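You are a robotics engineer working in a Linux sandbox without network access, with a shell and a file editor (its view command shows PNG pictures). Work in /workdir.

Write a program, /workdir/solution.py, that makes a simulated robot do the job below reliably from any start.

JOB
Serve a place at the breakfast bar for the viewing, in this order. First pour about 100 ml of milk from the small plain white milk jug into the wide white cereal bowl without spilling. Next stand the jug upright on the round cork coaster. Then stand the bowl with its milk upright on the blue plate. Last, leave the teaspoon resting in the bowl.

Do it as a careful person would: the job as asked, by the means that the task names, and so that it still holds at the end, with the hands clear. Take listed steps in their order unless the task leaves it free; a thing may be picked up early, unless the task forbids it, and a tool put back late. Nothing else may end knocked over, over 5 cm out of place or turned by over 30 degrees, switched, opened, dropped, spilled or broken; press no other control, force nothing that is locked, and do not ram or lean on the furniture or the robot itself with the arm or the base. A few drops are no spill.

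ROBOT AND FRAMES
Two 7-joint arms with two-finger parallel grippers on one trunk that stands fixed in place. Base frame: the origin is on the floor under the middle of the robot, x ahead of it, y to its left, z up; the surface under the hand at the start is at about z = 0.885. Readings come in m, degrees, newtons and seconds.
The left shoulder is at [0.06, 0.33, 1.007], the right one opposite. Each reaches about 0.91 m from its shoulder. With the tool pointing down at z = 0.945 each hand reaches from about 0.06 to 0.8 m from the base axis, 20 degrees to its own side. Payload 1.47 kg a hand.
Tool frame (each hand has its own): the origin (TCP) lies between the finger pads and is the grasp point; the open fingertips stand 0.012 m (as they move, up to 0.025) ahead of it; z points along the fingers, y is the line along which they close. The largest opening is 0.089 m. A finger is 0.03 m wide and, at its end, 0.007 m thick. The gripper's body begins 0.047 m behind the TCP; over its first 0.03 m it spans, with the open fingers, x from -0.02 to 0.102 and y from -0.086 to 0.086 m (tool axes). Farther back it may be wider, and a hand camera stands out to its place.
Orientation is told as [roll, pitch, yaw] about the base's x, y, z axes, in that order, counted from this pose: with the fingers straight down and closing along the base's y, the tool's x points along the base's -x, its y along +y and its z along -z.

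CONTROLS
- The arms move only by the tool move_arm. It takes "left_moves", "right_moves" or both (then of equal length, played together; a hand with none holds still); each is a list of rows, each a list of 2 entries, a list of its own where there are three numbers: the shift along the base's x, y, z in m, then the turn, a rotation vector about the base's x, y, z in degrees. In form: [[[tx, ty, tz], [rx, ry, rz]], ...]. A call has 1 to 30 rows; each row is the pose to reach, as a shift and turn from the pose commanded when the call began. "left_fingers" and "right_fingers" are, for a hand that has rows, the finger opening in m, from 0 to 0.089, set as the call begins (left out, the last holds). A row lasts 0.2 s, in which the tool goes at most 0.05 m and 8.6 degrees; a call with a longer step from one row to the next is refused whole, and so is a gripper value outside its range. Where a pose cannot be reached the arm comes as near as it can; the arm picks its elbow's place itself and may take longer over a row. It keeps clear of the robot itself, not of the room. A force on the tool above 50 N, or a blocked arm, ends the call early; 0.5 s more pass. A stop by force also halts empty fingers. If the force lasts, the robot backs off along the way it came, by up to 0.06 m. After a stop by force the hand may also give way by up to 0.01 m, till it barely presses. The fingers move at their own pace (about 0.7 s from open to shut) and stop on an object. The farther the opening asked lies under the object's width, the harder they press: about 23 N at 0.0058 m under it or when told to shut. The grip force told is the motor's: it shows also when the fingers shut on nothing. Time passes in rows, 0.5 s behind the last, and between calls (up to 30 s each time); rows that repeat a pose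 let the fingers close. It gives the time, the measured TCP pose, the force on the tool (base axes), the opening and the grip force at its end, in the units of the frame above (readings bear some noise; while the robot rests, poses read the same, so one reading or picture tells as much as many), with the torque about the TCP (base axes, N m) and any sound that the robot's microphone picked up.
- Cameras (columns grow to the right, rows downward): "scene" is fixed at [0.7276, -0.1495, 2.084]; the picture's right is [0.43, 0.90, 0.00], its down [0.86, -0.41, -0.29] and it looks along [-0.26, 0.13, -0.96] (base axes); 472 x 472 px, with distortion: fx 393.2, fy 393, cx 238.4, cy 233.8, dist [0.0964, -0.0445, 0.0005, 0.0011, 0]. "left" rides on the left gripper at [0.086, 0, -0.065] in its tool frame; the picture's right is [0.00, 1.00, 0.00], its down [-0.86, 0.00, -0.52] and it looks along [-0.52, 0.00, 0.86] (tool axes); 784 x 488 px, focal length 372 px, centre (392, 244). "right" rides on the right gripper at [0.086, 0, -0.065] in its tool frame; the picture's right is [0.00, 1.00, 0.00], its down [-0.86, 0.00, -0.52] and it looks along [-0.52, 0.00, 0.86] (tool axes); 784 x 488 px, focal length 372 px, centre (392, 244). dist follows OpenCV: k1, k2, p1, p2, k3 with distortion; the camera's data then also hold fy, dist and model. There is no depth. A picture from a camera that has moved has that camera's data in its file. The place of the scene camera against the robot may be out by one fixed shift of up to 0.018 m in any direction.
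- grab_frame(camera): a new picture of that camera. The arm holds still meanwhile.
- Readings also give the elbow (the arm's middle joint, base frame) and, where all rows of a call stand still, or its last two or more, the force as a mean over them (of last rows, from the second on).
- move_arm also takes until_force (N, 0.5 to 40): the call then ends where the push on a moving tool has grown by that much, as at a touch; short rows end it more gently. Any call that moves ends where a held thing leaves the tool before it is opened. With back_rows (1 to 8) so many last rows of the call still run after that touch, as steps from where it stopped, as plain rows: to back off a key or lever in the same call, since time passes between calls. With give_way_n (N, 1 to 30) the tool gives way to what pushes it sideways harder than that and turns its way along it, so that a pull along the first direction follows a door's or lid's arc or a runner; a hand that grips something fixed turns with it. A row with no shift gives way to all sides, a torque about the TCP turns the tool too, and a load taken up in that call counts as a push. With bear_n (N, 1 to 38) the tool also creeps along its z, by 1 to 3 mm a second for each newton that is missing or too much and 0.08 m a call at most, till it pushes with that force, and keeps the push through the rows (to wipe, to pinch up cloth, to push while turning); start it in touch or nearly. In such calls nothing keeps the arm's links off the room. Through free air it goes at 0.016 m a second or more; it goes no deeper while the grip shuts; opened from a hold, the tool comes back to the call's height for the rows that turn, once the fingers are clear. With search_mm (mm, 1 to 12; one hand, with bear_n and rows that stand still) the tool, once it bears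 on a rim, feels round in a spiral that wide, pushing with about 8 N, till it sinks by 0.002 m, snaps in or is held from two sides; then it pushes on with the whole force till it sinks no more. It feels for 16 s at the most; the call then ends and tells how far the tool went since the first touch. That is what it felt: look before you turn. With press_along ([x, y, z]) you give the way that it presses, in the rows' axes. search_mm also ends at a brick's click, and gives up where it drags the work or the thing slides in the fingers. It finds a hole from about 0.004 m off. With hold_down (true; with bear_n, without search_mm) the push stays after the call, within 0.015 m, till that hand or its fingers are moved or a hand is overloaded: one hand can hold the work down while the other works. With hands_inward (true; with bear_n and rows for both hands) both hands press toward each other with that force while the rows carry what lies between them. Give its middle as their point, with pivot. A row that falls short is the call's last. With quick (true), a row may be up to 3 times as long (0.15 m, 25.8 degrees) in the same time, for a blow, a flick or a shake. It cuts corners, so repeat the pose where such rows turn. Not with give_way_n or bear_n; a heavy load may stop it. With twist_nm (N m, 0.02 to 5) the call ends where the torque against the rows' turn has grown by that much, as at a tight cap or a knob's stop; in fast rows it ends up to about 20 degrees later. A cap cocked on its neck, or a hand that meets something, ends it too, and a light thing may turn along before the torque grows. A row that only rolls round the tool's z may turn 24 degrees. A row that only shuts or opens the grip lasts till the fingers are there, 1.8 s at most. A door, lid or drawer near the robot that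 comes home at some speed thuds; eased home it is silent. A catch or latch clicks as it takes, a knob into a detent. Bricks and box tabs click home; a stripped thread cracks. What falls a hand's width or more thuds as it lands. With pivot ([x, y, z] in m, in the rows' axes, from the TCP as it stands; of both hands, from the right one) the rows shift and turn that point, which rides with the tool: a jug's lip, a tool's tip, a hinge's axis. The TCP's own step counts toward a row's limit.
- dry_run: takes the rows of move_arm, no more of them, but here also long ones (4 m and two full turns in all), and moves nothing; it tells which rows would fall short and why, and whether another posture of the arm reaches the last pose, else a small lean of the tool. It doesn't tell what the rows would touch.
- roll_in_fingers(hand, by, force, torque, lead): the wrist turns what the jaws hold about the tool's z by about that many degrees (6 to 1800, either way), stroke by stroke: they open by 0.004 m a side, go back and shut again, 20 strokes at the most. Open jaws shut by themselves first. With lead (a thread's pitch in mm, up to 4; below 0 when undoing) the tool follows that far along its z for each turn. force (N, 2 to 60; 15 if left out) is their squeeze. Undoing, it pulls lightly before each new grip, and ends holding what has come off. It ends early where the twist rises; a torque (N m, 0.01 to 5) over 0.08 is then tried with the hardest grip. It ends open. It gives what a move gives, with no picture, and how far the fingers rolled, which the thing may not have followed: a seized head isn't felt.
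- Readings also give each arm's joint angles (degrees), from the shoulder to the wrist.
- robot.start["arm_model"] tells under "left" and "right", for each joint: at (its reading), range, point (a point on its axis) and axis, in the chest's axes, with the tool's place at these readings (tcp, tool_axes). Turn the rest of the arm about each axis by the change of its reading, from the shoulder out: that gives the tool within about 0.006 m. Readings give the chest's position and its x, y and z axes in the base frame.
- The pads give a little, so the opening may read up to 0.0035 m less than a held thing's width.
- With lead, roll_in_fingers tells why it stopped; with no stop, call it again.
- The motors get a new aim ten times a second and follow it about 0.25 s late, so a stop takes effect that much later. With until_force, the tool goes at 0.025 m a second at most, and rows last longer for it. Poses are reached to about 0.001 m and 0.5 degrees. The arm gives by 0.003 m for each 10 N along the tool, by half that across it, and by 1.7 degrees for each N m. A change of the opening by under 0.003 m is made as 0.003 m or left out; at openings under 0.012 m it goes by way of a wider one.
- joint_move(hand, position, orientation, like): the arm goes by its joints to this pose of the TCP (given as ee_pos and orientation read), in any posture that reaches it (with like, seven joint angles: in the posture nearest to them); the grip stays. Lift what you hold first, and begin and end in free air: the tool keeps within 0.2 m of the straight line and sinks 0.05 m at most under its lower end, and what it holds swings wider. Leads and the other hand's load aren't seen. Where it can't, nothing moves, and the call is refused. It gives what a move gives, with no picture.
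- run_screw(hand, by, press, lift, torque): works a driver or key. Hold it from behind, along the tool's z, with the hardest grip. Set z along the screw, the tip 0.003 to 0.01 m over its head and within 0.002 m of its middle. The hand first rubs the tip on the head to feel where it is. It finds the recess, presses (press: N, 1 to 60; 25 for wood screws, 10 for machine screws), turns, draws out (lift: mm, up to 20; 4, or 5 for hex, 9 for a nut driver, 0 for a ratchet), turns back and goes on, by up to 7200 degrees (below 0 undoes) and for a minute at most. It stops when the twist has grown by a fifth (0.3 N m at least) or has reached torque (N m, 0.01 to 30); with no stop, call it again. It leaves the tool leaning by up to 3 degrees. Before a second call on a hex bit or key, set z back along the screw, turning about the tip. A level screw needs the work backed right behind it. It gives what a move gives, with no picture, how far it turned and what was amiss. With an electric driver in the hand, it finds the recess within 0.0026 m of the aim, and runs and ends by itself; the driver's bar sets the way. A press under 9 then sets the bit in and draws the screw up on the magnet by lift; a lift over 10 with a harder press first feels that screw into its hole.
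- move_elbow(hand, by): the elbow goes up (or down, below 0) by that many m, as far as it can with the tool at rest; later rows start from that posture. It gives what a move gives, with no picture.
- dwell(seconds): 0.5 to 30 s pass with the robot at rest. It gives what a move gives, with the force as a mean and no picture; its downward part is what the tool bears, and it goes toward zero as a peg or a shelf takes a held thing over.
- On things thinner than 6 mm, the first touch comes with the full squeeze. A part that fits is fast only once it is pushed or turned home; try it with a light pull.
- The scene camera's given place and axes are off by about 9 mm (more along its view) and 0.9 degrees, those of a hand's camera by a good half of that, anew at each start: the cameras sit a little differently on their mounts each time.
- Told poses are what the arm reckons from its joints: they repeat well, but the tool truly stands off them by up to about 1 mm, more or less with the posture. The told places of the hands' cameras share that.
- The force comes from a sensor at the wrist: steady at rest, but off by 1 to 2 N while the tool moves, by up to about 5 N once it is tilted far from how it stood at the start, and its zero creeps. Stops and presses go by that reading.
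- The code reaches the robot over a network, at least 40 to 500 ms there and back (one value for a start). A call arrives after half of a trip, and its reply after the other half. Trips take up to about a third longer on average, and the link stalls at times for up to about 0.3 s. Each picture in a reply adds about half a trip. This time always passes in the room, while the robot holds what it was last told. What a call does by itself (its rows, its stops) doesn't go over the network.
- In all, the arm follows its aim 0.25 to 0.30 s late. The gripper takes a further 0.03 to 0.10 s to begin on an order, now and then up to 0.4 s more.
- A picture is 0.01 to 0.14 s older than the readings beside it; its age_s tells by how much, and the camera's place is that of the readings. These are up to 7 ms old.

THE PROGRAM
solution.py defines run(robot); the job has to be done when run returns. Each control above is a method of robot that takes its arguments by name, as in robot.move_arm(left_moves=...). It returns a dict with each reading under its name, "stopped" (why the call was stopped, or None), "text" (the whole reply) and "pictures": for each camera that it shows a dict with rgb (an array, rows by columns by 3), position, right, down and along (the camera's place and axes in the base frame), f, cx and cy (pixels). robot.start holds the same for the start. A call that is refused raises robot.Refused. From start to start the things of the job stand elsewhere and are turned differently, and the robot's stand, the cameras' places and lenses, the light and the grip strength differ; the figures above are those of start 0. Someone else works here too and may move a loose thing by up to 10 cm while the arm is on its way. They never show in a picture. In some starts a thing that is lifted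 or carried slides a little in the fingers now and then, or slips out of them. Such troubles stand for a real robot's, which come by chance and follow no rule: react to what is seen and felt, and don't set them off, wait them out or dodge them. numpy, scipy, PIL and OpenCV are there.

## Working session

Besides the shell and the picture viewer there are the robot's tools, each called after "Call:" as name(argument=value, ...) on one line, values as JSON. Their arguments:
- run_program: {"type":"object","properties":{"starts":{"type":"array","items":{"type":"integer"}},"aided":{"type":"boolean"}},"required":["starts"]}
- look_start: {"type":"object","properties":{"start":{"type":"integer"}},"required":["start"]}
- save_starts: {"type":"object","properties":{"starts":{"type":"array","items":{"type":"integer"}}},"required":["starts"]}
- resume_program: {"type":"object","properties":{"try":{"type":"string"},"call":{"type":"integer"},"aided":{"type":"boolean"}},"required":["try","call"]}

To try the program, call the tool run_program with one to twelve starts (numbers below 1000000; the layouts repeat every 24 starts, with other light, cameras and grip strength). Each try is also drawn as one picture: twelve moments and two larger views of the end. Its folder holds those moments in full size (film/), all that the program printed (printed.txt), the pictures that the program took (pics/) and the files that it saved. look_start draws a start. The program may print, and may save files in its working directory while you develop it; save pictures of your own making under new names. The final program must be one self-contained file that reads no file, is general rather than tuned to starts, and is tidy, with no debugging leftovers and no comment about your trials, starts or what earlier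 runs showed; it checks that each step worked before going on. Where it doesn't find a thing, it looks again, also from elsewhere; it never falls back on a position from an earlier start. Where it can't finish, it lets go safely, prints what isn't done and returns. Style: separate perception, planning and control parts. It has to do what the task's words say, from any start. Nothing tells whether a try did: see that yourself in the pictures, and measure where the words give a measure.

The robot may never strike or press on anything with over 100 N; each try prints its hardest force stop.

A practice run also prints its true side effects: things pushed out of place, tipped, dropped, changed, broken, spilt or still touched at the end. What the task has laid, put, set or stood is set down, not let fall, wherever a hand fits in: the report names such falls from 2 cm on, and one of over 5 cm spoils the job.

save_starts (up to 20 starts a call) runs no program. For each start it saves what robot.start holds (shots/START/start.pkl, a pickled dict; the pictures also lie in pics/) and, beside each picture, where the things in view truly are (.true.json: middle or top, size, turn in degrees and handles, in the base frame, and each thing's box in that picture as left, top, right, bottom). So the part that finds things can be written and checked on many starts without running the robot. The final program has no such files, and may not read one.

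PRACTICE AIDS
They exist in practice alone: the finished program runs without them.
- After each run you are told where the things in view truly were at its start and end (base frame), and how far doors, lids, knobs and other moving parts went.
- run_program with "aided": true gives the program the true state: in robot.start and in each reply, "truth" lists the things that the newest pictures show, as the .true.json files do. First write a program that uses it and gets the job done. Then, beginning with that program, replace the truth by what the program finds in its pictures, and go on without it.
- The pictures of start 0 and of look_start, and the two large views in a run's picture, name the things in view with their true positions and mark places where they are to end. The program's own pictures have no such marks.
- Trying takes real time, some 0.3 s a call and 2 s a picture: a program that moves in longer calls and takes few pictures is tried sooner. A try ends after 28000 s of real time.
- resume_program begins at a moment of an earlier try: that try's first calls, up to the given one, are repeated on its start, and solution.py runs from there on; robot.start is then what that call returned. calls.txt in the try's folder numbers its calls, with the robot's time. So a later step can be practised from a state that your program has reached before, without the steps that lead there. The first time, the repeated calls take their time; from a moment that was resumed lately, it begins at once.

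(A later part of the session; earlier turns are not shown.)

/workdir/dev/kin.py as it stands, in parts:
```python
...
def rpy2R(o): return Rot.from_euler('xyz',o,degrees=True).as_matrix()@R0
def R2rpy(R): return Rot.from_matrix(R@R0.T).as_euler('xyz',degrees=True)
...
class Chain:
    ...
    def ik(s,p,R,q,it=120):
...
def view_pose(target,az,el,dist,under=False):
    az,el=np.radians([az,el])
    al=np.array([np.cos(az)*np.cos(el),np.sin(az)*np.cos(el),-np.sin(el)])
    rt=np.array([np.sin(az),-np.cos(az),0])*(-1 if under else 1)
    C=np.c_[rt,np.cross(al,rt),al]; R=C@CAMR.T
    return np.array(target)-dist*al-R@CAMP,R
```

View /workdir/pics/m0.png

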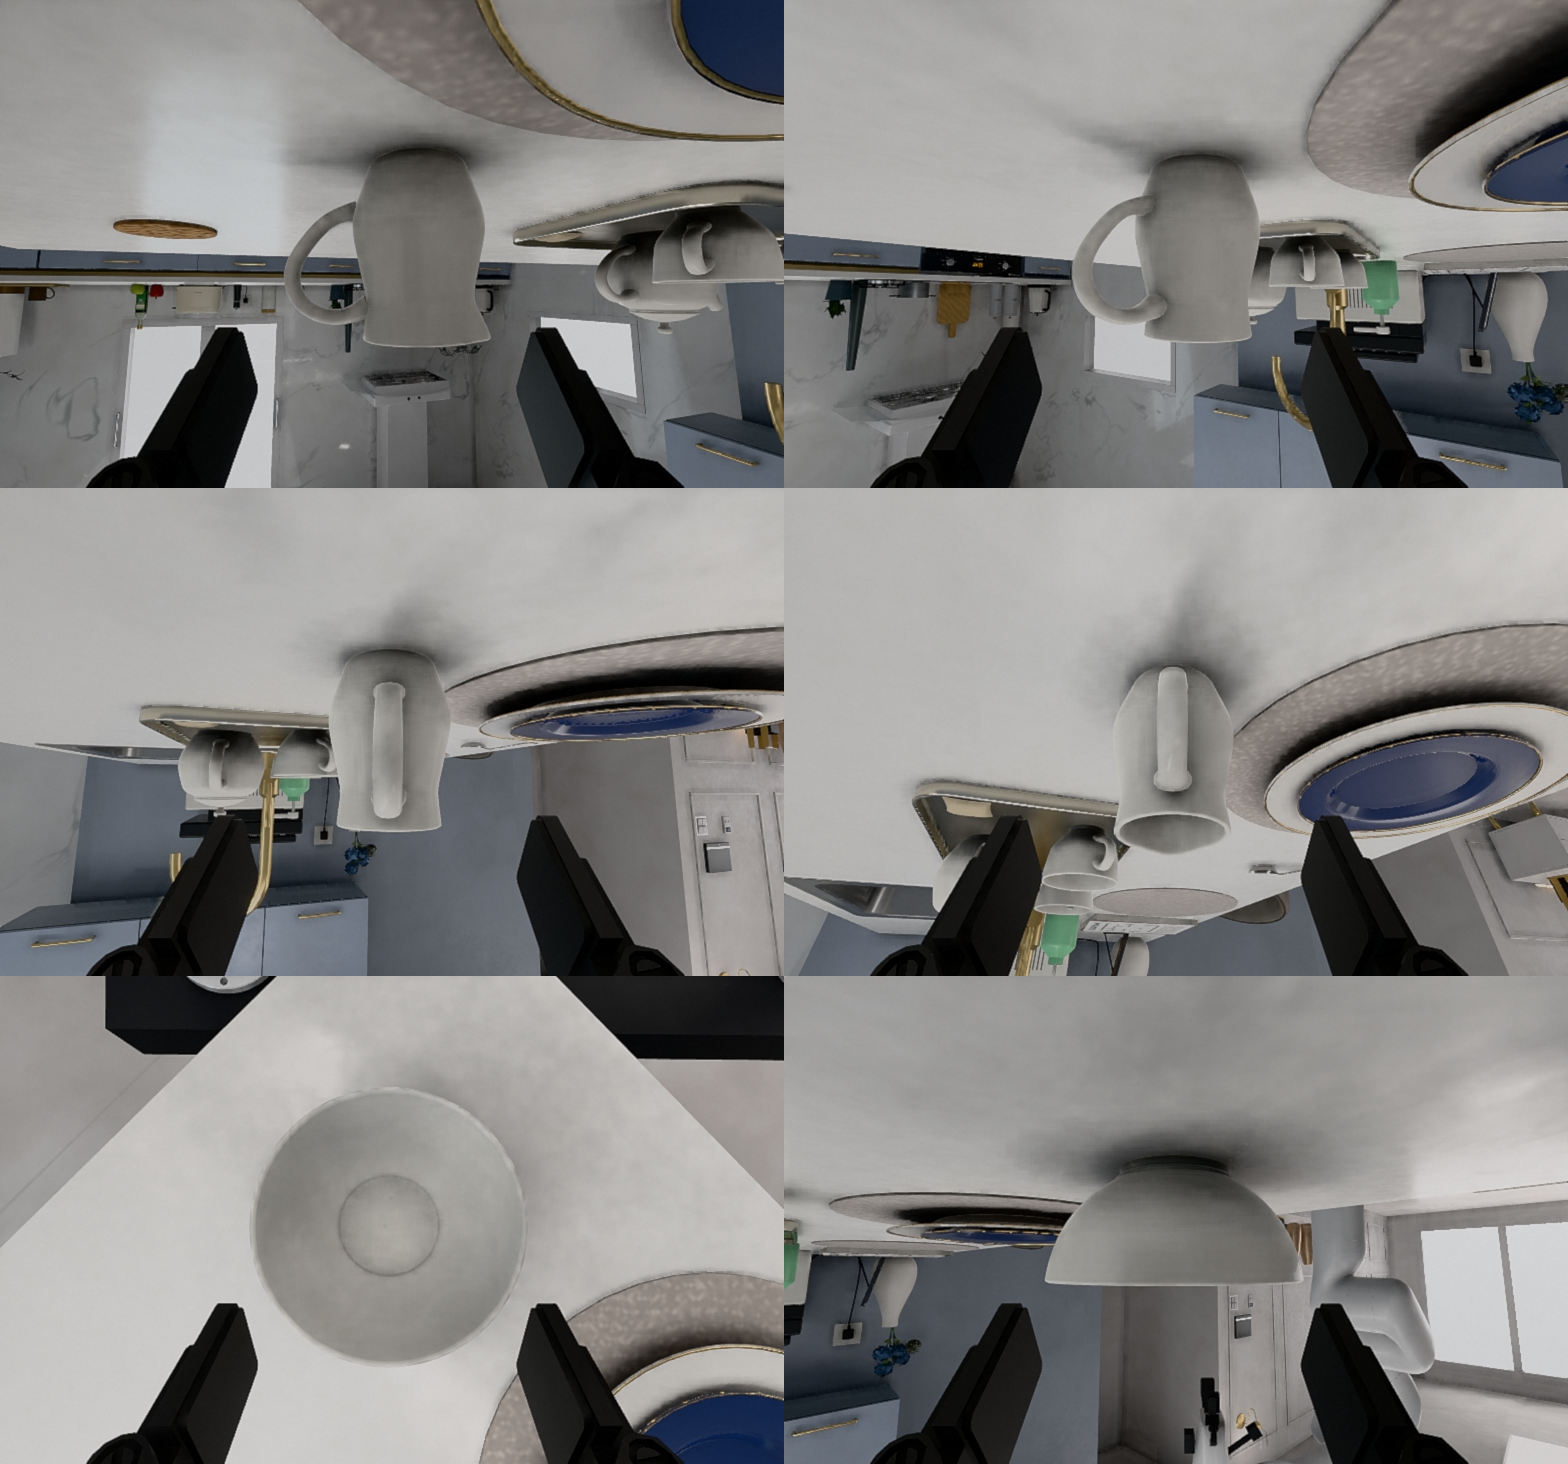

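View /workdir/pics/m1.png

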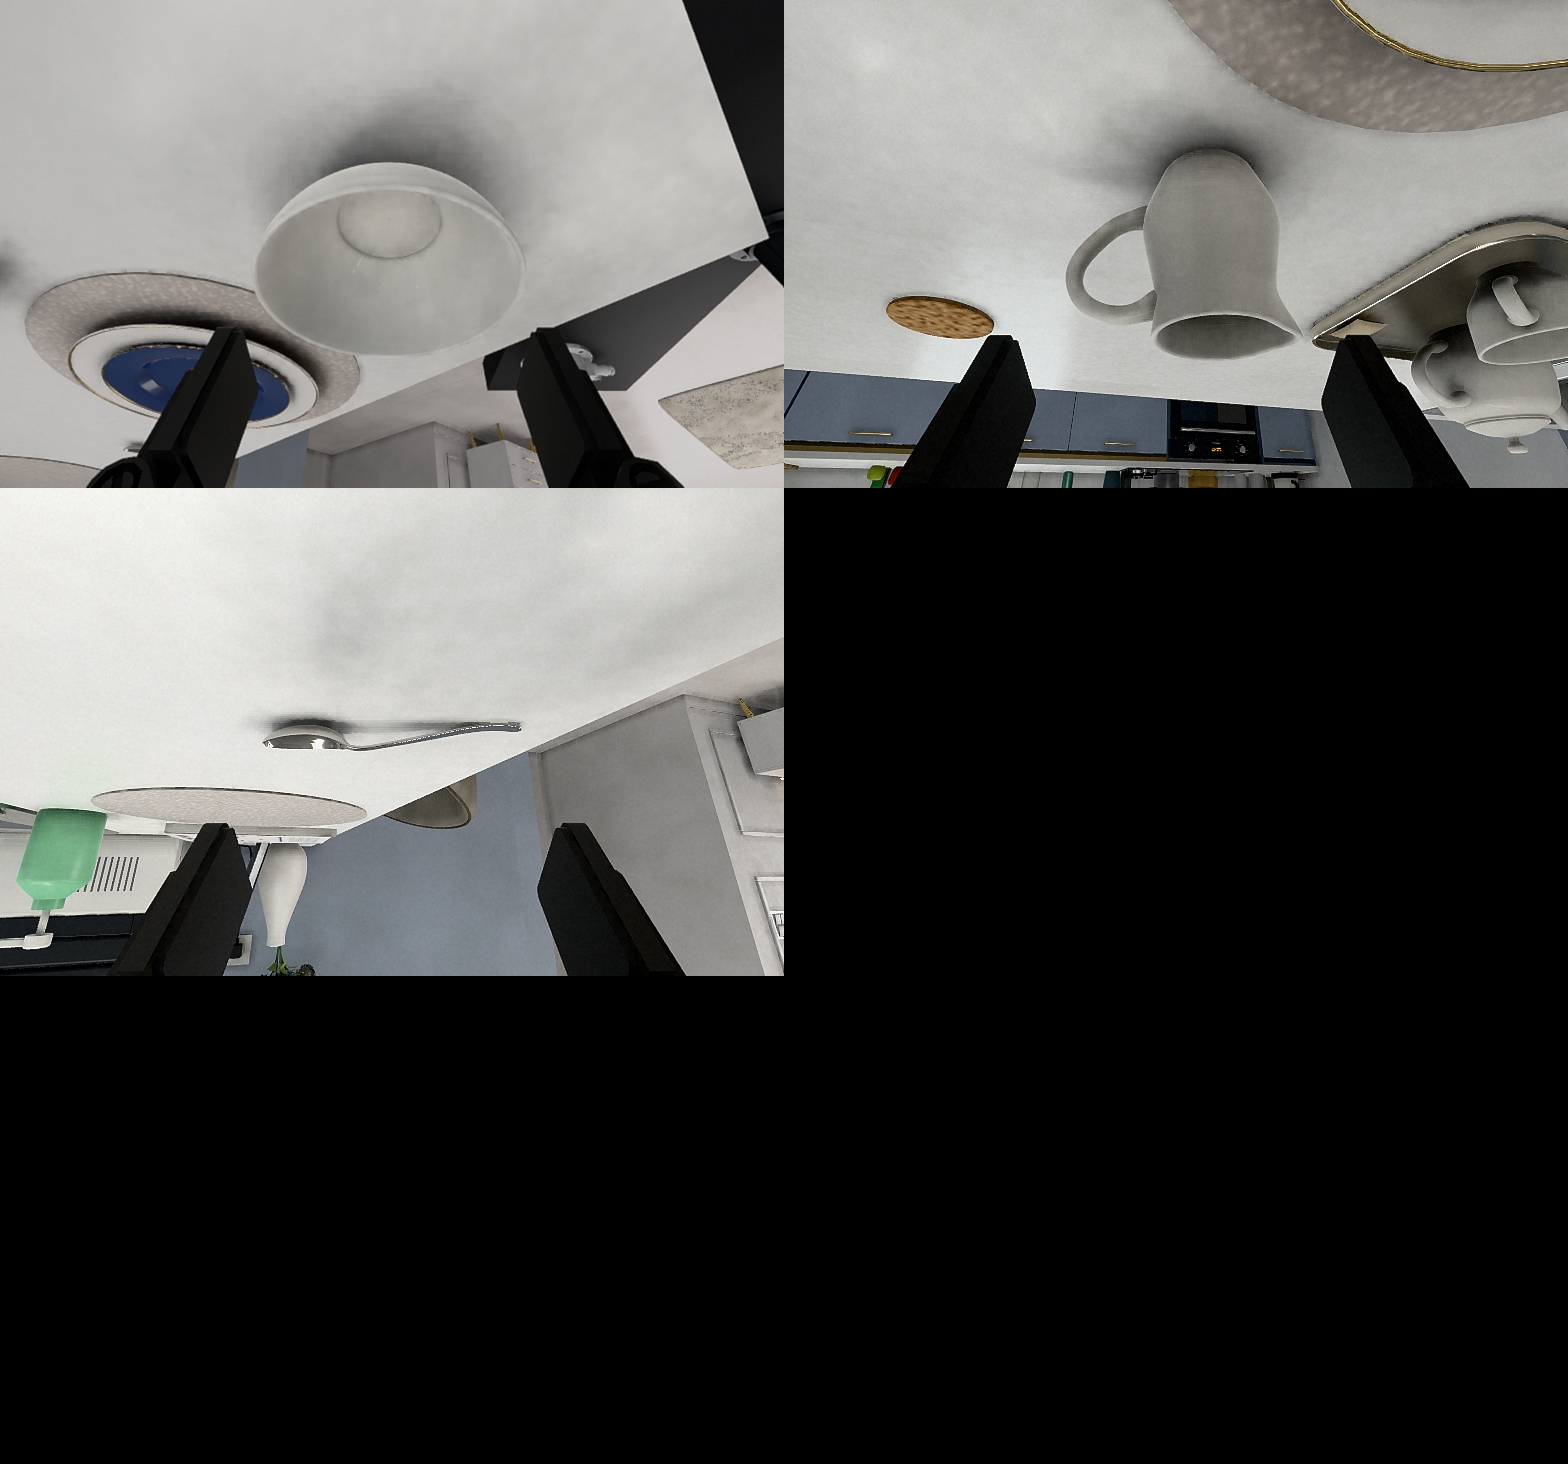

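View /workdir/runs/004_start12/film.png

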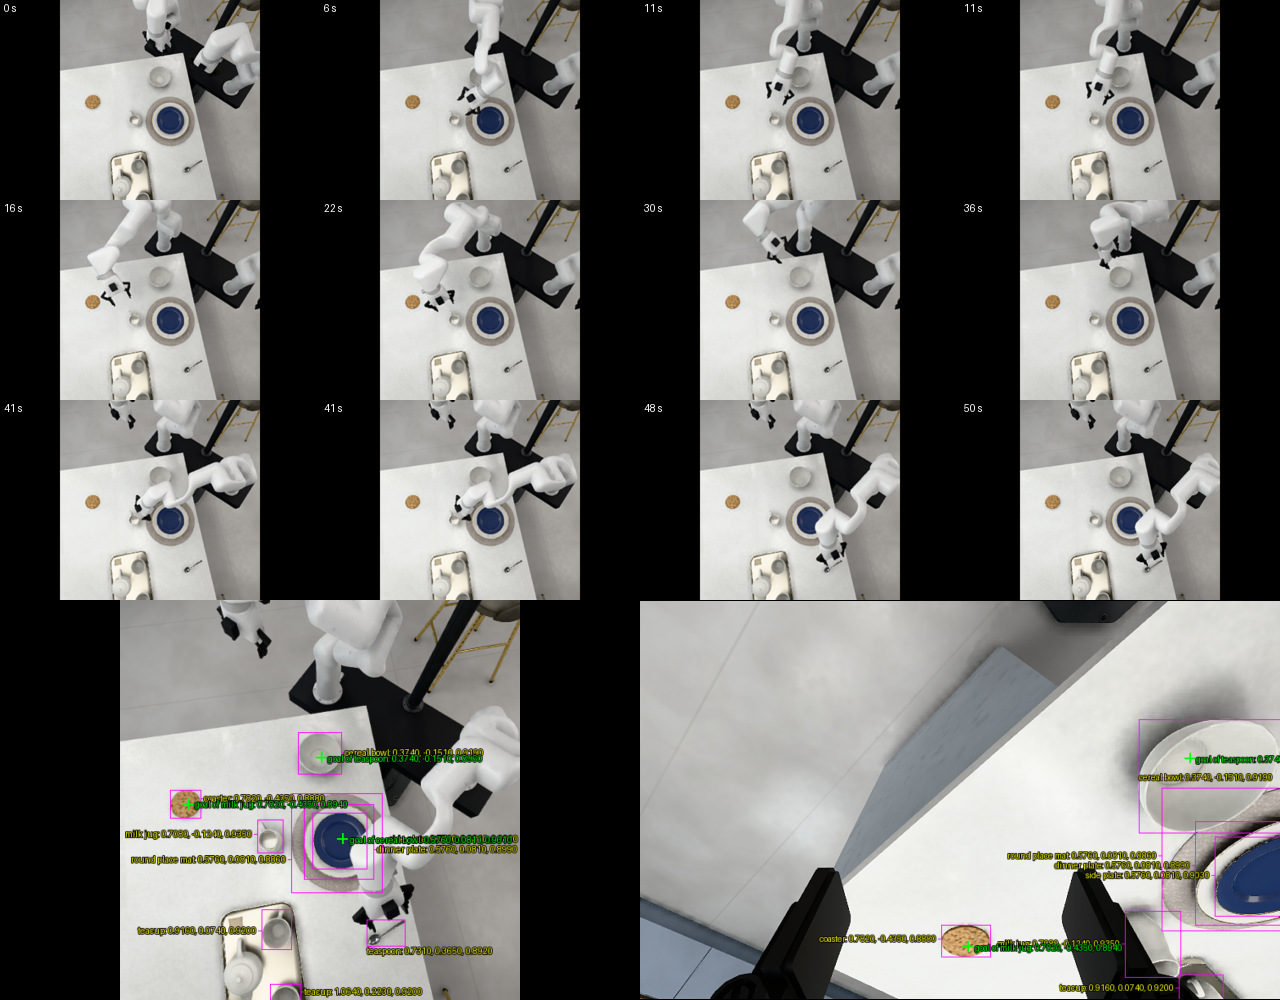

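```bash
cd /workdir/dev; cat > util.py <<'E'
import json,numpy as np,cv2
from PIL import Image
def loadpic(path):
    d=json.load(open(path.replace('.png','.json')))
    for k in('position','right','down','along','dist'):
        if k in d: d[k]=np.array(d[k])
    d['rgb']=np.array(Image.open(path).convert('RGB')); return d
def proj(c,P):
    d=np.asarray(P)-c['position']; z=d@c['along']; x=d@c['right']/z; y=d@c['down']/z
    if 'dist' in c:
        k1,k2,p1,p2,k3=c['dist']; r=x*x+y*y; g=1+k1*r+k2*r*r+k3*r**3
        x,y=x*g+2*p1*x*y+p2*(r+2*x*x),y*g+p1*(r+2*y*y)+2*p2*x*y
    return np.stack([c['f']*x+c['cx'],c.get('fy',c['f'])*y+c['cy']],-1)
def rect(c,o,u,v,ur,vr,res=0.0002,grid=0.01):
    U,V=np.meshgrid(np.arange(ur[0],ur[1],res),np.arange(vr[1],vr[0],-res))
    px=proj(c,np.array(o)+U[...,None]*np.array(u)+V[...,None]*np.array(v)).astype(np.float32)-0.5
    im=cv2.remap(c['rgb'],px[...,0],px[...,1],cv2.INTER_CUBIC)
    lo,hi=np.percentile(im,[3,99]); im=np.clip((im-lo)*255/(hi-lo),0,255).astype(np.uint8).copy()
    if grid:
        for a in np.arange(np.ceil(ur[0]/grid),ur[1]/grid):
            for b in np.arange(np.ceil(vr[0]/grid),vr[1]/grid):
                x=int(round((a*grid-ur[0])/res)); y=int(round((vr[1]-b*grid)/res))
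                cv2.drawMarker(im,(x,y),(255,0,0) if a and b else (0,255,0),cv2.MARKER_CROSS,7,1)
    return im
E
python3 - <<'E'
from util import *
D='../runs/004_start12/pics/'
h=np.radians(-116); u=np.array([np.cos(h),np.sin(h),0]); n=np.array([-u[1],u[0],0]); z=[0,0,1]
o=np.array([0.708,-0.124,0.885])-0.0175*u
a=rect(loadpic(D+'006_right.png'),o,u,z,(-.06,.09),(-.01,.12))
b=rect(loadpic(D+'017_right.png'),o,n,z,(-.06,.06),(-.01,.12))
c=rect(loadpic(D+'031_right.png'),[0.374,-0.151,0.885],[1,0,0],z,(-.09,.09),(-.01,.08))
h=np.radians(-27); u=np.array([np.cos(h),np.sin(h),0])
d=rect(loadpic(D+'047_left.png'),[0.731,0.365,0.885],u,z,(-.09,.09),(-.015,.035))
W=a.shape[1]+b.shape[1]
pad=lambda x:np.pad(x,((0,0),(0,W-x.shape[1]),(0,0)))
Image.fromarray(np.vstack([np.hstack([a,b]),pad(c),pad(d)])).save('../pics/r.png')
E
```

```text
(no output)
```

View /workdir/pics/r.png

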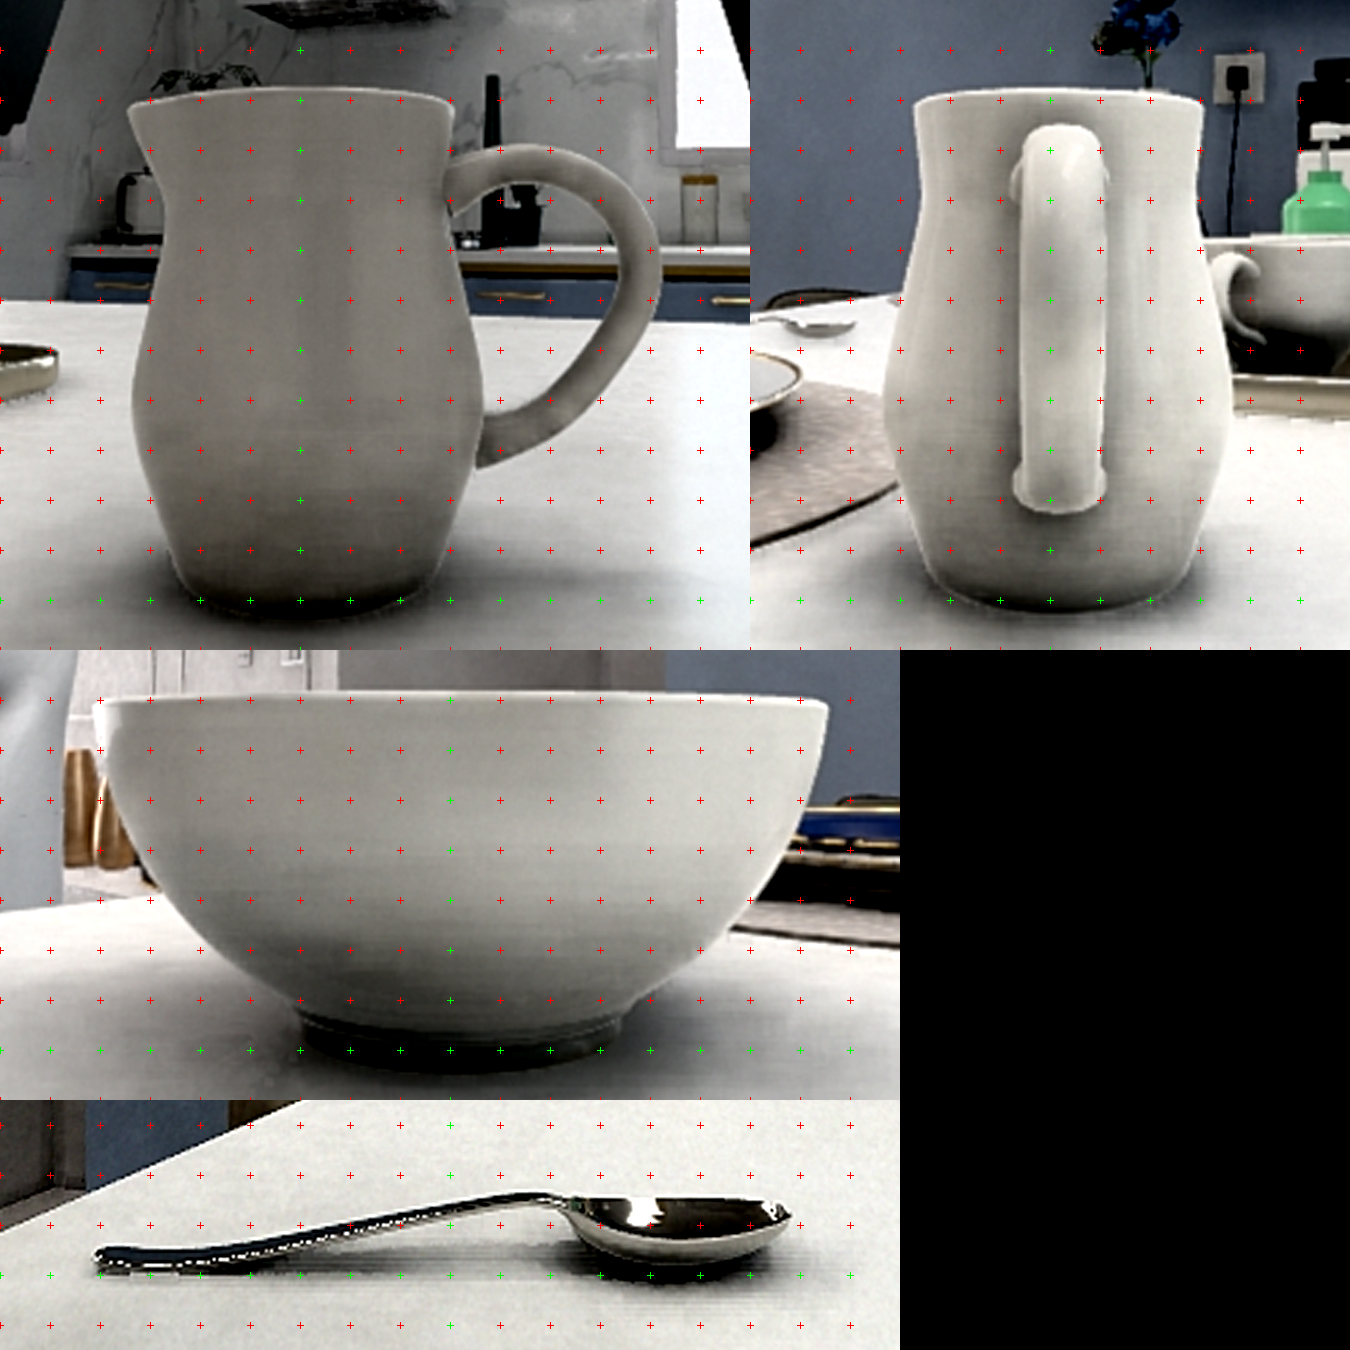

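```bash
cd /workdir/dev; cat > ex2.py <<'E'
def pitchR(az,pitch):
    a,p=np.radians([az,pitch])
    z=np.array([np.cos(a)*np.cos(p),np.sin(a)*np.cos(p),-np.sin(p)]); x=np.array([np.cos(a)*np.sin(p),np.sin(a)*np.sin(p),np.cos(p)])
    return np.c_[x,np.cross(z,x),z]
def run(robot):
    st=robot.start
    ch={h:Chain(st,h) for h in('left','right')}
    q={h:np.radians(st[h+'_joint angles']) for h in ch}
    def jm(h,p,R,seed=None):
        p=np.array(p)
        qq,ok=ch[h].ik(p,R,q[h] if seed is None else np.radians(seed))
        try:
            r=robot.joint_move(hand=h,position=[float(x) for x in p],orientation=[float(x) for x in R2rpy(R)],**({'like':[float(x) for x in np.degrees(qq)]} if ok else {}))
        except robot.Refused as e:
            print('refused',ok,e); return False
        q[h]=np.radians(r[h+'_joint angles']); print(ok,r['clock'],r['stopped'],r[h+'_joint angles'],r[h+'_force'],np.round(p-r[h+'_ee_pos'],4)); return r
    jm('left',[0.08,0.68,1.25],pitchR(90,80),[-90,-20,0,90,0,100,0])
    jm('right',[0.08,-0.68,1.25],pitchR(-90,80),[-90,-20,0,90,0,100,0])
    print(robot.grab_frame(camera='scene').keys())
    for k in range(12):
        r=robot.dwell(seconds=1); print(r['clock'],r['left_mean force'],r['right_mean force'])
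    for k in range(8):
        r=robot.dwell(seconds=5); print(r['clock'],r['left_mean force'],r['right_mean force'])
    r=robot.dry_run(right_moves=[[[0.3,0.3,0],[0,0,60]],[[0.6,0.4,-.1],[0,0,90]],[[1.0,0.4,-.1],[0,0,90]]]); print({k:v for k,v in r.items() if k!='pictures'})
    r=robot.dry_run(right_moves=[[[0.3,0.3,0],[0,0,60]]]); print({k:v for k,v in r.items() if k!='pictures'})
    t=np.array([0.48,-0.1,1.12])
    jm('right',t,pitchR(0,90),[30,0,0,90,0,90,0])
    p,R=view_pose(t+[0,0,0.1],-90,0,0.33,True)
    jm('left',p,R,[60,0,0,90,0,90,150])
    for g in (0.089,0.057,0.03,0.0):
        r=robot.move_arm(right_moves=[[[0,0,0],[0,0,0]]]*5,right_fingers=g)
        print(g,r['right_finger_gap'],r['right_finger_force'],list(r['pictures']),r['right_ee_pos'],r['right_orientation'])
        robot.grab_frame(camera='left')
    print(r['text'])
    r=jm('right',t,pitchR(90,90)); print(r['right_ee_pos'],r['right_orientation'])
    for g in (0.089,0.057,0.03,0.0):
        r=robot.move_arm(right_moves=[[[0,0,0],[0,0,0]]]*5,right_fingers=g)
        robot.grab_frame(camera='left'); robot.grab_frame(camera='right')
E
cat kin.py ex2.py > ../solution.py
```

```text
(no output)
```

Call:
run_program(starts=[9], aided=true)

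```text
start 9: the program ran to its end; ended at 99 s after 48 calls; force stops 0; side effects: none; picture: runs/005_start9/film.png
truly, at the start (base frame, m): milk jug middle [0.742, 0.047, 0.935], turned -180.0 degrees; cereal bowl middle [0.364, -0.442, 0.919], turned -31.0 degrees; coaster middle [0.857, -0.149, 0.888], turned -82.0 degrees; side plate middle [0.35, -0.035, 0.903], turned -90.0 degrees; teaspoon middle [0.387, 0.292, 0.892], turned 158.0 degrees; tap lever middle [0.64, 0.545, 0.966], turned to 0.0 degrees (shut 0.0, open 50.0); teacup middle [0.595, 0.41, 0.92], turned 110.0 degrees; washing-up liquid pump middle [0.588, 0.73, 1.043], slid to -0.0 (shut 0.0, open 0.013); round place mat middle [0.35, 0.655, 0.887], turned -90.0 degrees; teapot lid middle [0.71, 0.303, 0.992], turned -90.0 degrees; washing-up liquid bottle middle [0.575, 0.73, 0.946], turned -90.0 degrees; tea tray middle [0.66, 0.305, 0.893], turned -90.0 degrees; teapot middle [0.71, 0.305, 0.936], turned -90.0 degrees; teacup middle [0.595, 0.2, 0.92], turned -110.0 degrees; tea bag middle [0.731, 0.445, 0.894]; plug middle [0.678, 0.71, 0.901], turned 90.0 degrees
truly, at the end (base frame, m): milk jug middle [0.742, 0.047, 0.935], turned -180.0 degrees; cereal bowl middle [0.364, -0.442, 0.919], turned -31.0 degrees; coaster middle [0.857, -0.149, 0.888], turned -82.0 degrees; side plate middle [0.35, -0.035, 0.903], turned -90.0 degrees; teaspoon middle [0.387, 0.292, 0.892], turned 158.0 degrees; dinner plate middle [0.35, -0.035, 0.899], turned -90.0 degrees; round place mat middle [0.35, -0.035, 0.886], turned -90.0 degrees; teacup middle [0.595, 0.2, 0.92], turned -110.0 degrees; teapot lid middle [0.71, 0.303, 0.992], turned -90.0 degrees; tea bag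 middle [0.73, 0.168, 0.894]; teapot middle [0.71, 0.305, 0.936], turned -90.0 degrees; tea tray middle [0.66, 0.305, 0.893], turned -90.0 degrees
truly, parts that move: tap lever turns from 0 (shut) to 50 (open) degrees: 0 at the start, 0 to 0 on the way, 0 at the end; washing-up liquid pump slides from 0 (shut) to 13 (open) mm: -0 at the start, -0 to -0 on the way, -0 at the end
p_z': [0.893, 0.913]}, {'name': 'teaspoon', 'centre': [0.387, 0.292, 0.892], 'size': [0.14, 0.029, 0.014], 'yaw': 158.0, 'tilt': 0, 'foot_top_z': [0.885, 0.899], 'handles': [[0.405, 0.285, 0.892]]}]}
{'stopped': None, 'text': 'every row is in reach', 'every row is in reach': '', 'truth': [{'name': 'milk jug', 'centre': [0.742, 0.047, 0.935], 'size': [0.115, 0.075, 0.1], 'yaw': -180.0, 'tilt': 0, 'foot_top_z': [0.885, 0.985], 'handles': [[0.689, 0.046, 0.949]]}, {'name': 'cereal bowl', 'centre': [0.364, -0.442, 0.919], 'size': [0.15, 0.148, 0.068], 'yaw': -31.0, 'tilt': 0, 'foot_top_z': [0.885, 0.953]}, {'name': 'coaster', 'centre': [0.857, -0.149, 0.888], 'size': [0.1, 0.1, 0.006], 'yaw': -82.0, 'tilt': 0, 'foot_top_z': [0.885, 0.891]}, {'name': 'side plate', 'centre': [0.35, -0.035, 0.903], 'size': [0.19, 0.19, 0.02], 'yaw': -90.0, 'tilt': 0, 'foot_top_z': [0.893, 0.913]}, {'name': 'teaspoon', 'centre': [0.387, 0.292, 0.892], 'size': [0.14, 0.029, 0.014], 'yaw': 158.0, 'tilt': 0, 'foot_top_z': [0.885, 0.899], 'handles': [[0.405, 0.285, 0.892]]}]}
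True 75.1 None [17.9, 1.2, 11.0, 90.4, -0.4, 88.4, 28.9] [-0.1, 0.0, 0.2] [-0.0003 -0.0001 -0.0001]
True 78.7 None [55.7, -16.1, -46.5, 100.2, 46.5, 81.7, 96.3] [-0.7, -3.3, -0.8] [0.0002 0.0004 0.0003]
0.089 0.0888 0.1 [] [0.4801, -0.0999, 1.1201] [0.1, 0.1, -179.9]
0.057 0.0567 0.2 [] [0.4801, -0.0999, 1.1201] [0.1, 0.1, -179.9]
0.03 0.03 0.1 [] [0.4801, -0.0999, 1.1201] [0.1, 0.1, -179.9]
0.0 0.0 22.9 [] [0.4801, -0.0999, 1.1201] [0.1, 0.1, -179.9]
clock: 86.6
left_ee_pos: [0.4798, 0.1298, 1.2599]
left_orientation: [0.2, -58.7, -90.0]
left_force: [-0.8, -3.1, -0.7]
left_mean force: [-0.8, -3.16, -0.71]
left_ft_torque: [0.15, -0.07, 0.11]
left_finger_gap: 0.0888
left_finger_force: 0.1
left_joint angles: [55.7, -16.1, -46.4, 100.2, 46.5, 81.7, 96.2]
left_elbow: [0.0649, 0.3901, 1.299]
right_ee_pos: [0.4801, -0.0999, 1.1201]
right_orientation: [0.1, 0.1, -179.9]
right_force: [-0.3, 0.1, 0.2]
right_mean force: [-0.24, 0.17, 0.28]
right_ft_torque: [0.0, -0.05, 0.0]
right_finger_gap: 0.0
right_finger_force: 22.9
right_joint angles: [17.9, 1.1, 11.0, 90.5, -0.4, 88.4, 28.9]
right_elbow: [0.1111, -0.3031, 1.299]
right joints allow a turn about the tool's z of: [140.0, -200.0]
chest position: [-0.0, -0.0, 1.007]
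chest axes: [[1.0, 0.0, 0.0], [0.0, 1.0, 0.0], [0.0, 0.0, 1.0]]
True 89.4 None [16.9, 1.2, 11.9, 90.4, -0.1, 88.4, -61.2] [-0.2, 0.1, 0.5] [-0.0002  0.0001 -0.0002]
[0.4802, -0.1001, 1.1202] [-0.1, 0.1, -90.0]
```

```bash
cd /workdir/runs/005_start9; cut -c1-700 printed.txt | head -26; ls pics; cd /workdir/dev; python3 - <<'E'
from util import *
import glob
D='../runs/005_start9/pics/'
f=sorted(glob.glob(D+'*left.png'))[1:]
print(f)
t=[0.48,-0.1,1.12]
ims=[rect(loadpic(f[i]),t,[1,0,0],[0,0,1],(-.13,.13),(-.04,.32),res=0.0006) for i in (0,3,4,5,7)]
ims.append(np.array(Image.open(sorted(glob.glob(D+'*scene.png'))[1]).convert('RGB').resize((ims[0].shape[1],ims[0].shape[0]))))
Image.fromarray(np.vstack([np.hstack(ims[:3]),np.hstack(ims[3:])])).save('../pics/r.png')
E
```

```text
True 3.8 None [-85.7, -23.2, -0.5, 94.6, -0.6, 98.6, 3.5] [-0.1, -0.1, 0.6] [0.     0.0004 0.    ]
True 7.4 None [-85.6, -23.3, -0.5, 94.7, -0.8, 98.5, 3.8] [0.0, 0.5, 0.3] [ 0.0003  0.     -0.0001]
dict_keys(['stopped', 'text', 'taken', 'truth', 'pictures'])
9.1 [0.09, 0.26, 0.01] [0.02, -0.01, 0.04]
10.7 [0.1, 0.26, -0.01] [-0.02, -0.02, 0.07]
12.3 [0.11, 0.25, -0.01] [-0.04, -0.02, 0.12]
13.9 [0.11, 0.24, -0.01] [-0.06, 0.01, 0.13]
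15.6 [0.1, 0.23, -0.03] [-0.03, 0.03, 0.15]
17.2 [0.1, 0.23, -0.03] [-0.04, 0.03, 0.2]
18.8 [0.1, 0.23, -0.02] [-0.03, 0.05, 0.22]
20.4 [0.1, 0.21, -0.02] [-0.04, 0.08, 0.19]
22.0 [0.1, 0.21, -0.03] [0.0, 0.11, 0.16]
23.6 [0.09, 0.24, -0.02] [0.04, 0.08, 0.19]
25.2 [0.08, 0.24, -0.03] [0.03, 0.06, 0.2]
26.8 [0.07, 0.24, -0.01] [0.03, 0.06, 0.22]
32.4 [0.06, 0.23, 0.0] [-0.03, 0.06, 0.25]
38.0 [0.03, 0.24, 0.01] [-0.05, 0.09, 0.28]
43.6 [0.02, 0.24, 0.01] [-0.03, 0.05, 0.26]
49.2 [0.0, 0.29, 0.01] [-0.09, 0.04, 0.29]
54.8 [-0.01, 0.31, 0.0] [-0.13, 0.09, 0.29]
60.4 [-0.01, 0.27, -0.01] [-0.15, 0.1, 0.26]
66.0 [0.03, 0.26, -0.01] [-0.13, 0.16, 0.3]
71.6 [0.0, 0.25, -0.01] [-0.1, 0.11, 0.28]
{'stopped': None, 'text': 'right hand would fall short: row 3 (row 3: the arm is stretched; short by 0.374 m and 0.0 degrees; no clear posture reaches the last pose from here)', 'right hand would fall short': 'row 3 (row 3: the arm is stretched; short by 0.374 m and 0.0 degrees; no clear posture reaches the last pose from here)', 'truth': [{'name': 'milk jug', 'centre': [0.742, 0.047, 0.935], 'size': [0.115, 0.075, 0.1], 'yaw': -180.0, 'tilt': 0, 'foot_top_z': [0.885, 0.985], 'handles': [[0.689, 0.046, 0.949]]}, {'name': 'cereal bowl', 'centre': [0.364, -0.442, 0.919], 'size': [0.15, 0.148, 0.068], 'yaw': -31.0, 'tilt': 0, 'foot_top_z': [0.885, 0.953]}, {'name': 'coaster', 'centre': [0.857, 
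{'stopped': None, 'text': 'every row is in reach', 'every row is in reach': '', 'truth': [{'name': 'milk jug', 'centre': [0.742, 0.047, 0.935], 'size': [0.115, 0.075, 0.1], 'yaw': -180.0, 'tilt': 0, 'foot_top_z': [0.885, 0.985], 'handles': [[0.689, 0.046, 0.949]]}, {'name': 'cereal bowl', 'centre': [0.364, -0.442, 0.919], 'size': [0.15, 0.148, 0.068], 'yaw': -31.0, 'tilt': 0, 'foot_top_z': [0.885, 0.953]}, {'name': 'coaster', 'centre': [0.857, -0.149, 0.888], 'size': [0.1, 0.1, 0.006], 'yaw': -82.0, 'tilt': 0, 'foot_top_z': [0.885, 0.891]}, {'name': 'side plate', 'centre': [0.35, -0.035, 0.903], 'size': [0.19, 0.19, 0.02], 'yaw': -90.0, 'tilt': 0, 'foot_top_z': [0.893, 0.913]}, {'name': 'tea
True 75.1 None [17.9, 1.2, 11.0, 90.4, -0.4, 88.4, 28.9] [-0.1, 0.0, 0.2] [-0.0003 -0.0001 -0.0001]
000_left.json
000_left.png
000_right.json
000_right.png
000_scene.json
000_scene.png
004_scene.json
004_scene.png
042_left.json
042_left.png
044_left.json
044_left.png
047_left.json
047_left.png
049_left.json
049_left.png
053_left.json
053_left.png
054_right.json
054_right.png
056_left.json
056_left.png
057_right.json
057_right.png
059_left.json
059_left.png
060_right.json
060_right.png
063_left.json
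063_left.png
064_right.json
064_right.png
['../runs/005_start9/pics/042_left.png', '../runs/005_start9/pics/044_left.png', '../runs/005_start9/pics/047_left.png', '../runs/005_start9/pics/049_left.png', '../runs/005_start9/pics/053_left.png', '../runs/005_start9/pics/056_left.png', '../runs/005_start9/pics/059_left.png', '../runs/005_start9/pics/063_left.png']
```

View /workdir/pics/r.png

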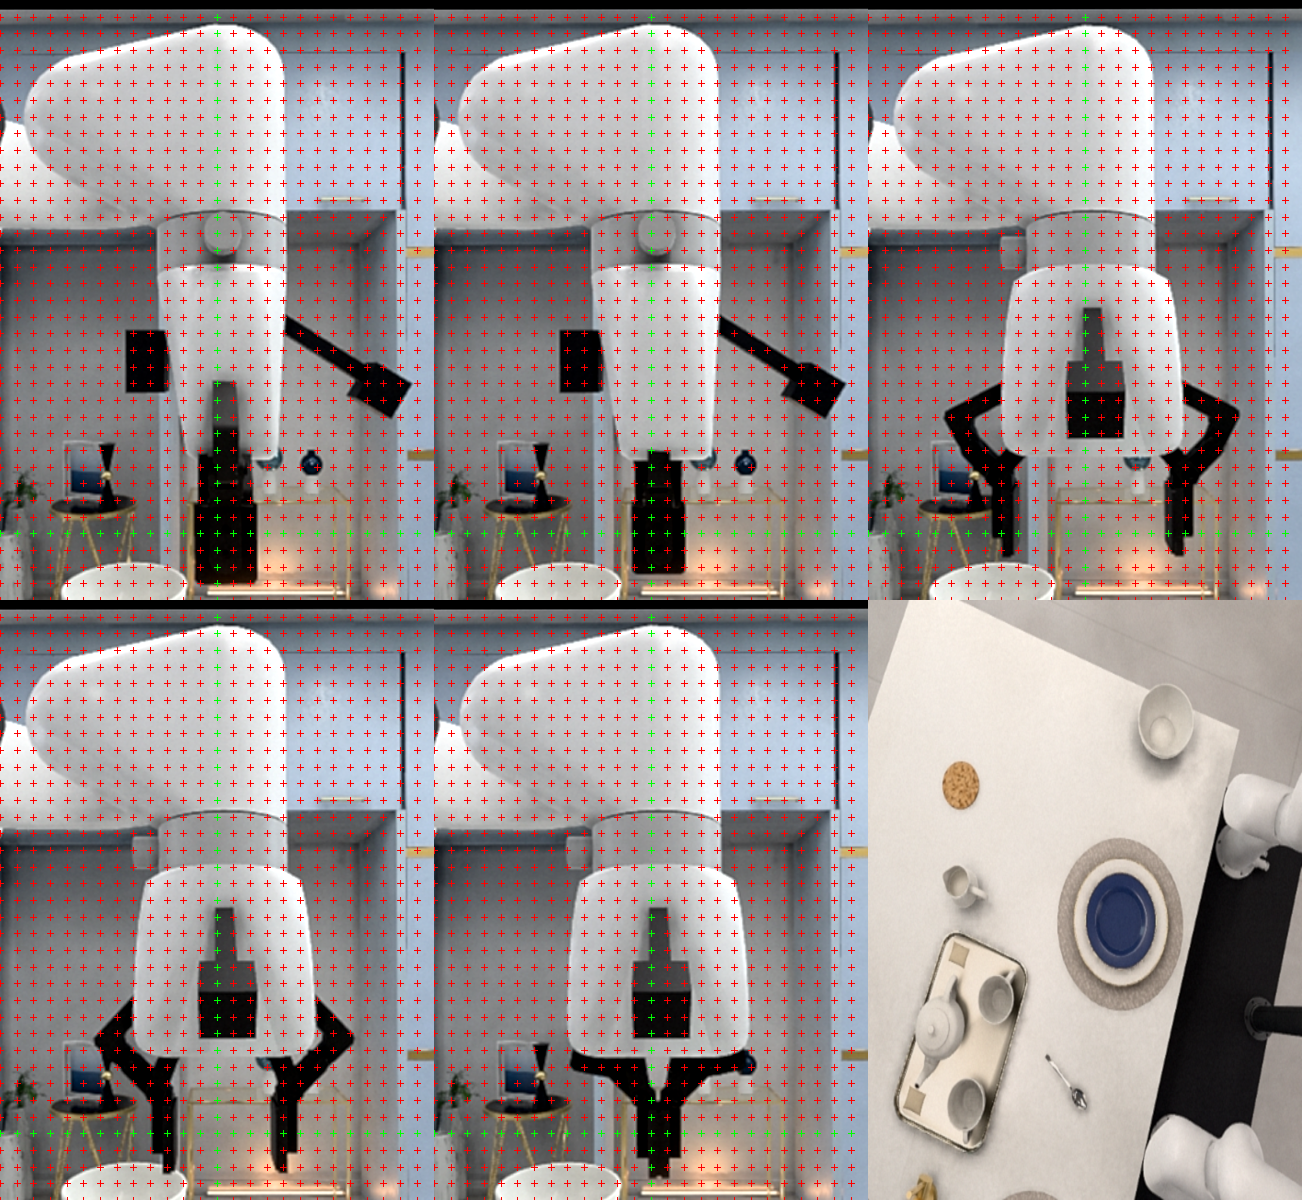

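```bash
cd /workdir/dev; cat > exlib.py <<'E'
def pitchR(az,pitch):
    a,p=np.radians([az,pitch])
    z=np.array([np.cos(a)*np.cos(p),np.sin(a)*np.cos(p),-np.sin(p)]); x=np.array([np.cos(a)*np.sin(p),np.sin(a)*np.sin(p),np.cos(p)])
    return np.c_[x,np.cross(z,x),z]
def T_(p,R=np.eye(3)):
    T=np.eye(4); T[:3,:3]=R; T[:3,3]=p; return T
def Rz(a): return Rot.from_euler('z',a,degrees=True).as_matrix()
def Ry(a): return Rot.from_euler('y',a,degrees=True).as_matrix()
inv=np.linalg.inv
class X:
    def __init__(s,robot):
        s.r=robot; s.last=robot.start
        s.ch={h:Chain(robot.start,h) for h in('left','right')} if 'arm_model' in robot.start else None
        s.T={t['name']:t for t in robot.start.get('truth',[])}
    def up(s,r):
        if 'left_ee_pos' in r: s.last=r
        for t in r.get('truth',[]):
            if 'size' in t: s.T[t['name']]=t
        if r.get('stopped'): print('STOPPED',r['stopped'])
        for l in r['text'].split('\n'):
            if 'sound' in l or 'heard' in l: print(l)
        return r
    def pose(s,h): return T_(s.last[h+'_ee_pos'],rpy2R(s.last[h+'_orientation']))
    def jm(s,h,T,seed=None):
        qq,ok=s.ch[h].ik(T[:3,3],T[:3,:3],np.radians(s.last[h+'_joint angles'] if seed is None else seed))
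        return s.up(s.r.joint_move(hand=h,position=T[:3,3].tolist(),orientation=R2rpy(T[:3,:3]).tolist(),**({'like':np.degrees(qq).tolist()} if ok else {})))
    def rows(s,h,Ts,**k):
        A=s.pose(h)
        rows=[[(T[:3,3]-A[:3,3]).tolist(),Rot.from_matrix(T[:3,:3]@A[:3,:3].T).as_rotvec(degrees=True).tolist()] for T in Ts]
        if 'g' in k: k[h+'_fingers']=k.pop('g')
        return s.up(s.r.move_arm(**{h+'_moves':rows},**k))
    def go(s,h,B,v=0.1,w=20,**k):
        A=s.pose(h); d=B[:3,3]-A[:3,3]; rv=Rot.from_matrix(B[:3,:3]@A[:3,:3].T).as_rotvec()
        n=int(min(30,max(3,np.ceil(1.57*max(np.linalg.norm(d)/v,np.degrees(np.linalg.norm(rv))/w)/0.2))))
        u=(1-np.cos(np.pi*np.arange(1,n+1)/n))/2
        return s.rows(h,[T_(A[:3,3]+d*t,Rot.from_rotvec(rv*t).as_matrix()@A[:3,:3]) for t in u],**k)
    def grip(s,h,g,n=5):
        r=s.up(s.r.move_arm(**{h+'_moves':[[[0,0,0],[0,0,0]]]*n,h+'_fingers':g})); return r[h+'_finger_gap'],r[h+'_finger_force']
    def weigh(s,h,t=0.6):
        r=s.up(s.r.dwell(seconds=t)); return r[h+'_mean force'],r[h+'_ft_torque'],r[h+'_finger_gap'],r['clock']
    def pic(s,c): return s.up(s.r.grab_frame(camera=c))
E
cat > ex3.py <<'E'
def run(robot):
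    x=X(robot); H='right'
    x.jm('left',T_([0.08,0.68,1.25],pitchR(90,80)),[-90,-20,0,90,0,100,0])
    j=x.T['milk jug']; b=np.array(x.T['cereal bowl']['centre'])
    J=T_(np.array(j['centre'])*[1,1,0]+[0,0,0.885],Rz(j['yaw']+180))@T_([0.0165,0,0])
    G=lambda h:T_([-0.006,0,h],pitchR(0,42))
    x.jm(H,T_([0,0,0.12])@J@G(0.094)@T_([0,0,-0.06]),[20,20,0,80,0,60,0]); x.pic(H)
    x.go(H,J@G(0.094)@T_([0,0,-0.06])); x.pic(H)
    for h in (0.11,0.102,0.094,0.086,0.078,0.07):
        x.go(H,J@G(h)); print(h,x.grip(H,0.0),x.last['right_force']); x.grip(H,0.089)
    x.go(H,J@G(0.092)); x.pic(H); print('empty',x.weigh(H))
    print(x.grip(H,0.0)); x.pic(H)
    x.go(H,T_([0,0,0.03])@J@G(0.092)); print('held',x.weigh(H)); x.pic(H)
    x.go(H,T_([0,0,0.1])@J@G(0.092))
    lip=np.array([0.036,0,0.1]); az=-60
    def P(t):
        lp=b*[1,1,0]+Rz(az)@[-0.02,0,0]+[0,0,0.953+np.interp(t,[0,30,55,90],[0.125,0.09,0.045,0.04])]
        return T_(lp,Rz(az)@Ry(t))@T_(-lip)@G(0.092)
    x.go(H,T_([0.55,-0.2,1.1],pitchR(-20,42)))
    x.go(H,P(0)); print(x.last['right_joint angles'])
    p,R=view_pose(b+[0,0,0.03],-100,35,0.33,False); x.jm('left',T_(p,R),[70,20,0,80,0,60,0])
    x.pic(H); x.pic('left')
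    for t in (35,45,50,55,60,65,70,75):
        print('before',x.weigh(H))
        u=(1-np.cos(np.pi*np.arange(1,21)/20))/2
        x.rows(H,[P(t*k) for k in u]); print(t,x.last['right_joint angles'])
        x.pic('left')
        for k in range(3): print('   ',x.weigh(H))
        x.pic(H)
        x.rows(H,[P(t*(1-k)) for k in u])
        print('after',t,x.weigh(H)); x.pic(H)
        print(x.T['milk jug'],x.T['cereal bowl'])
E
cat kin.py exlib.py ex3.py > ../solution.py
```

```text
(no output)
```

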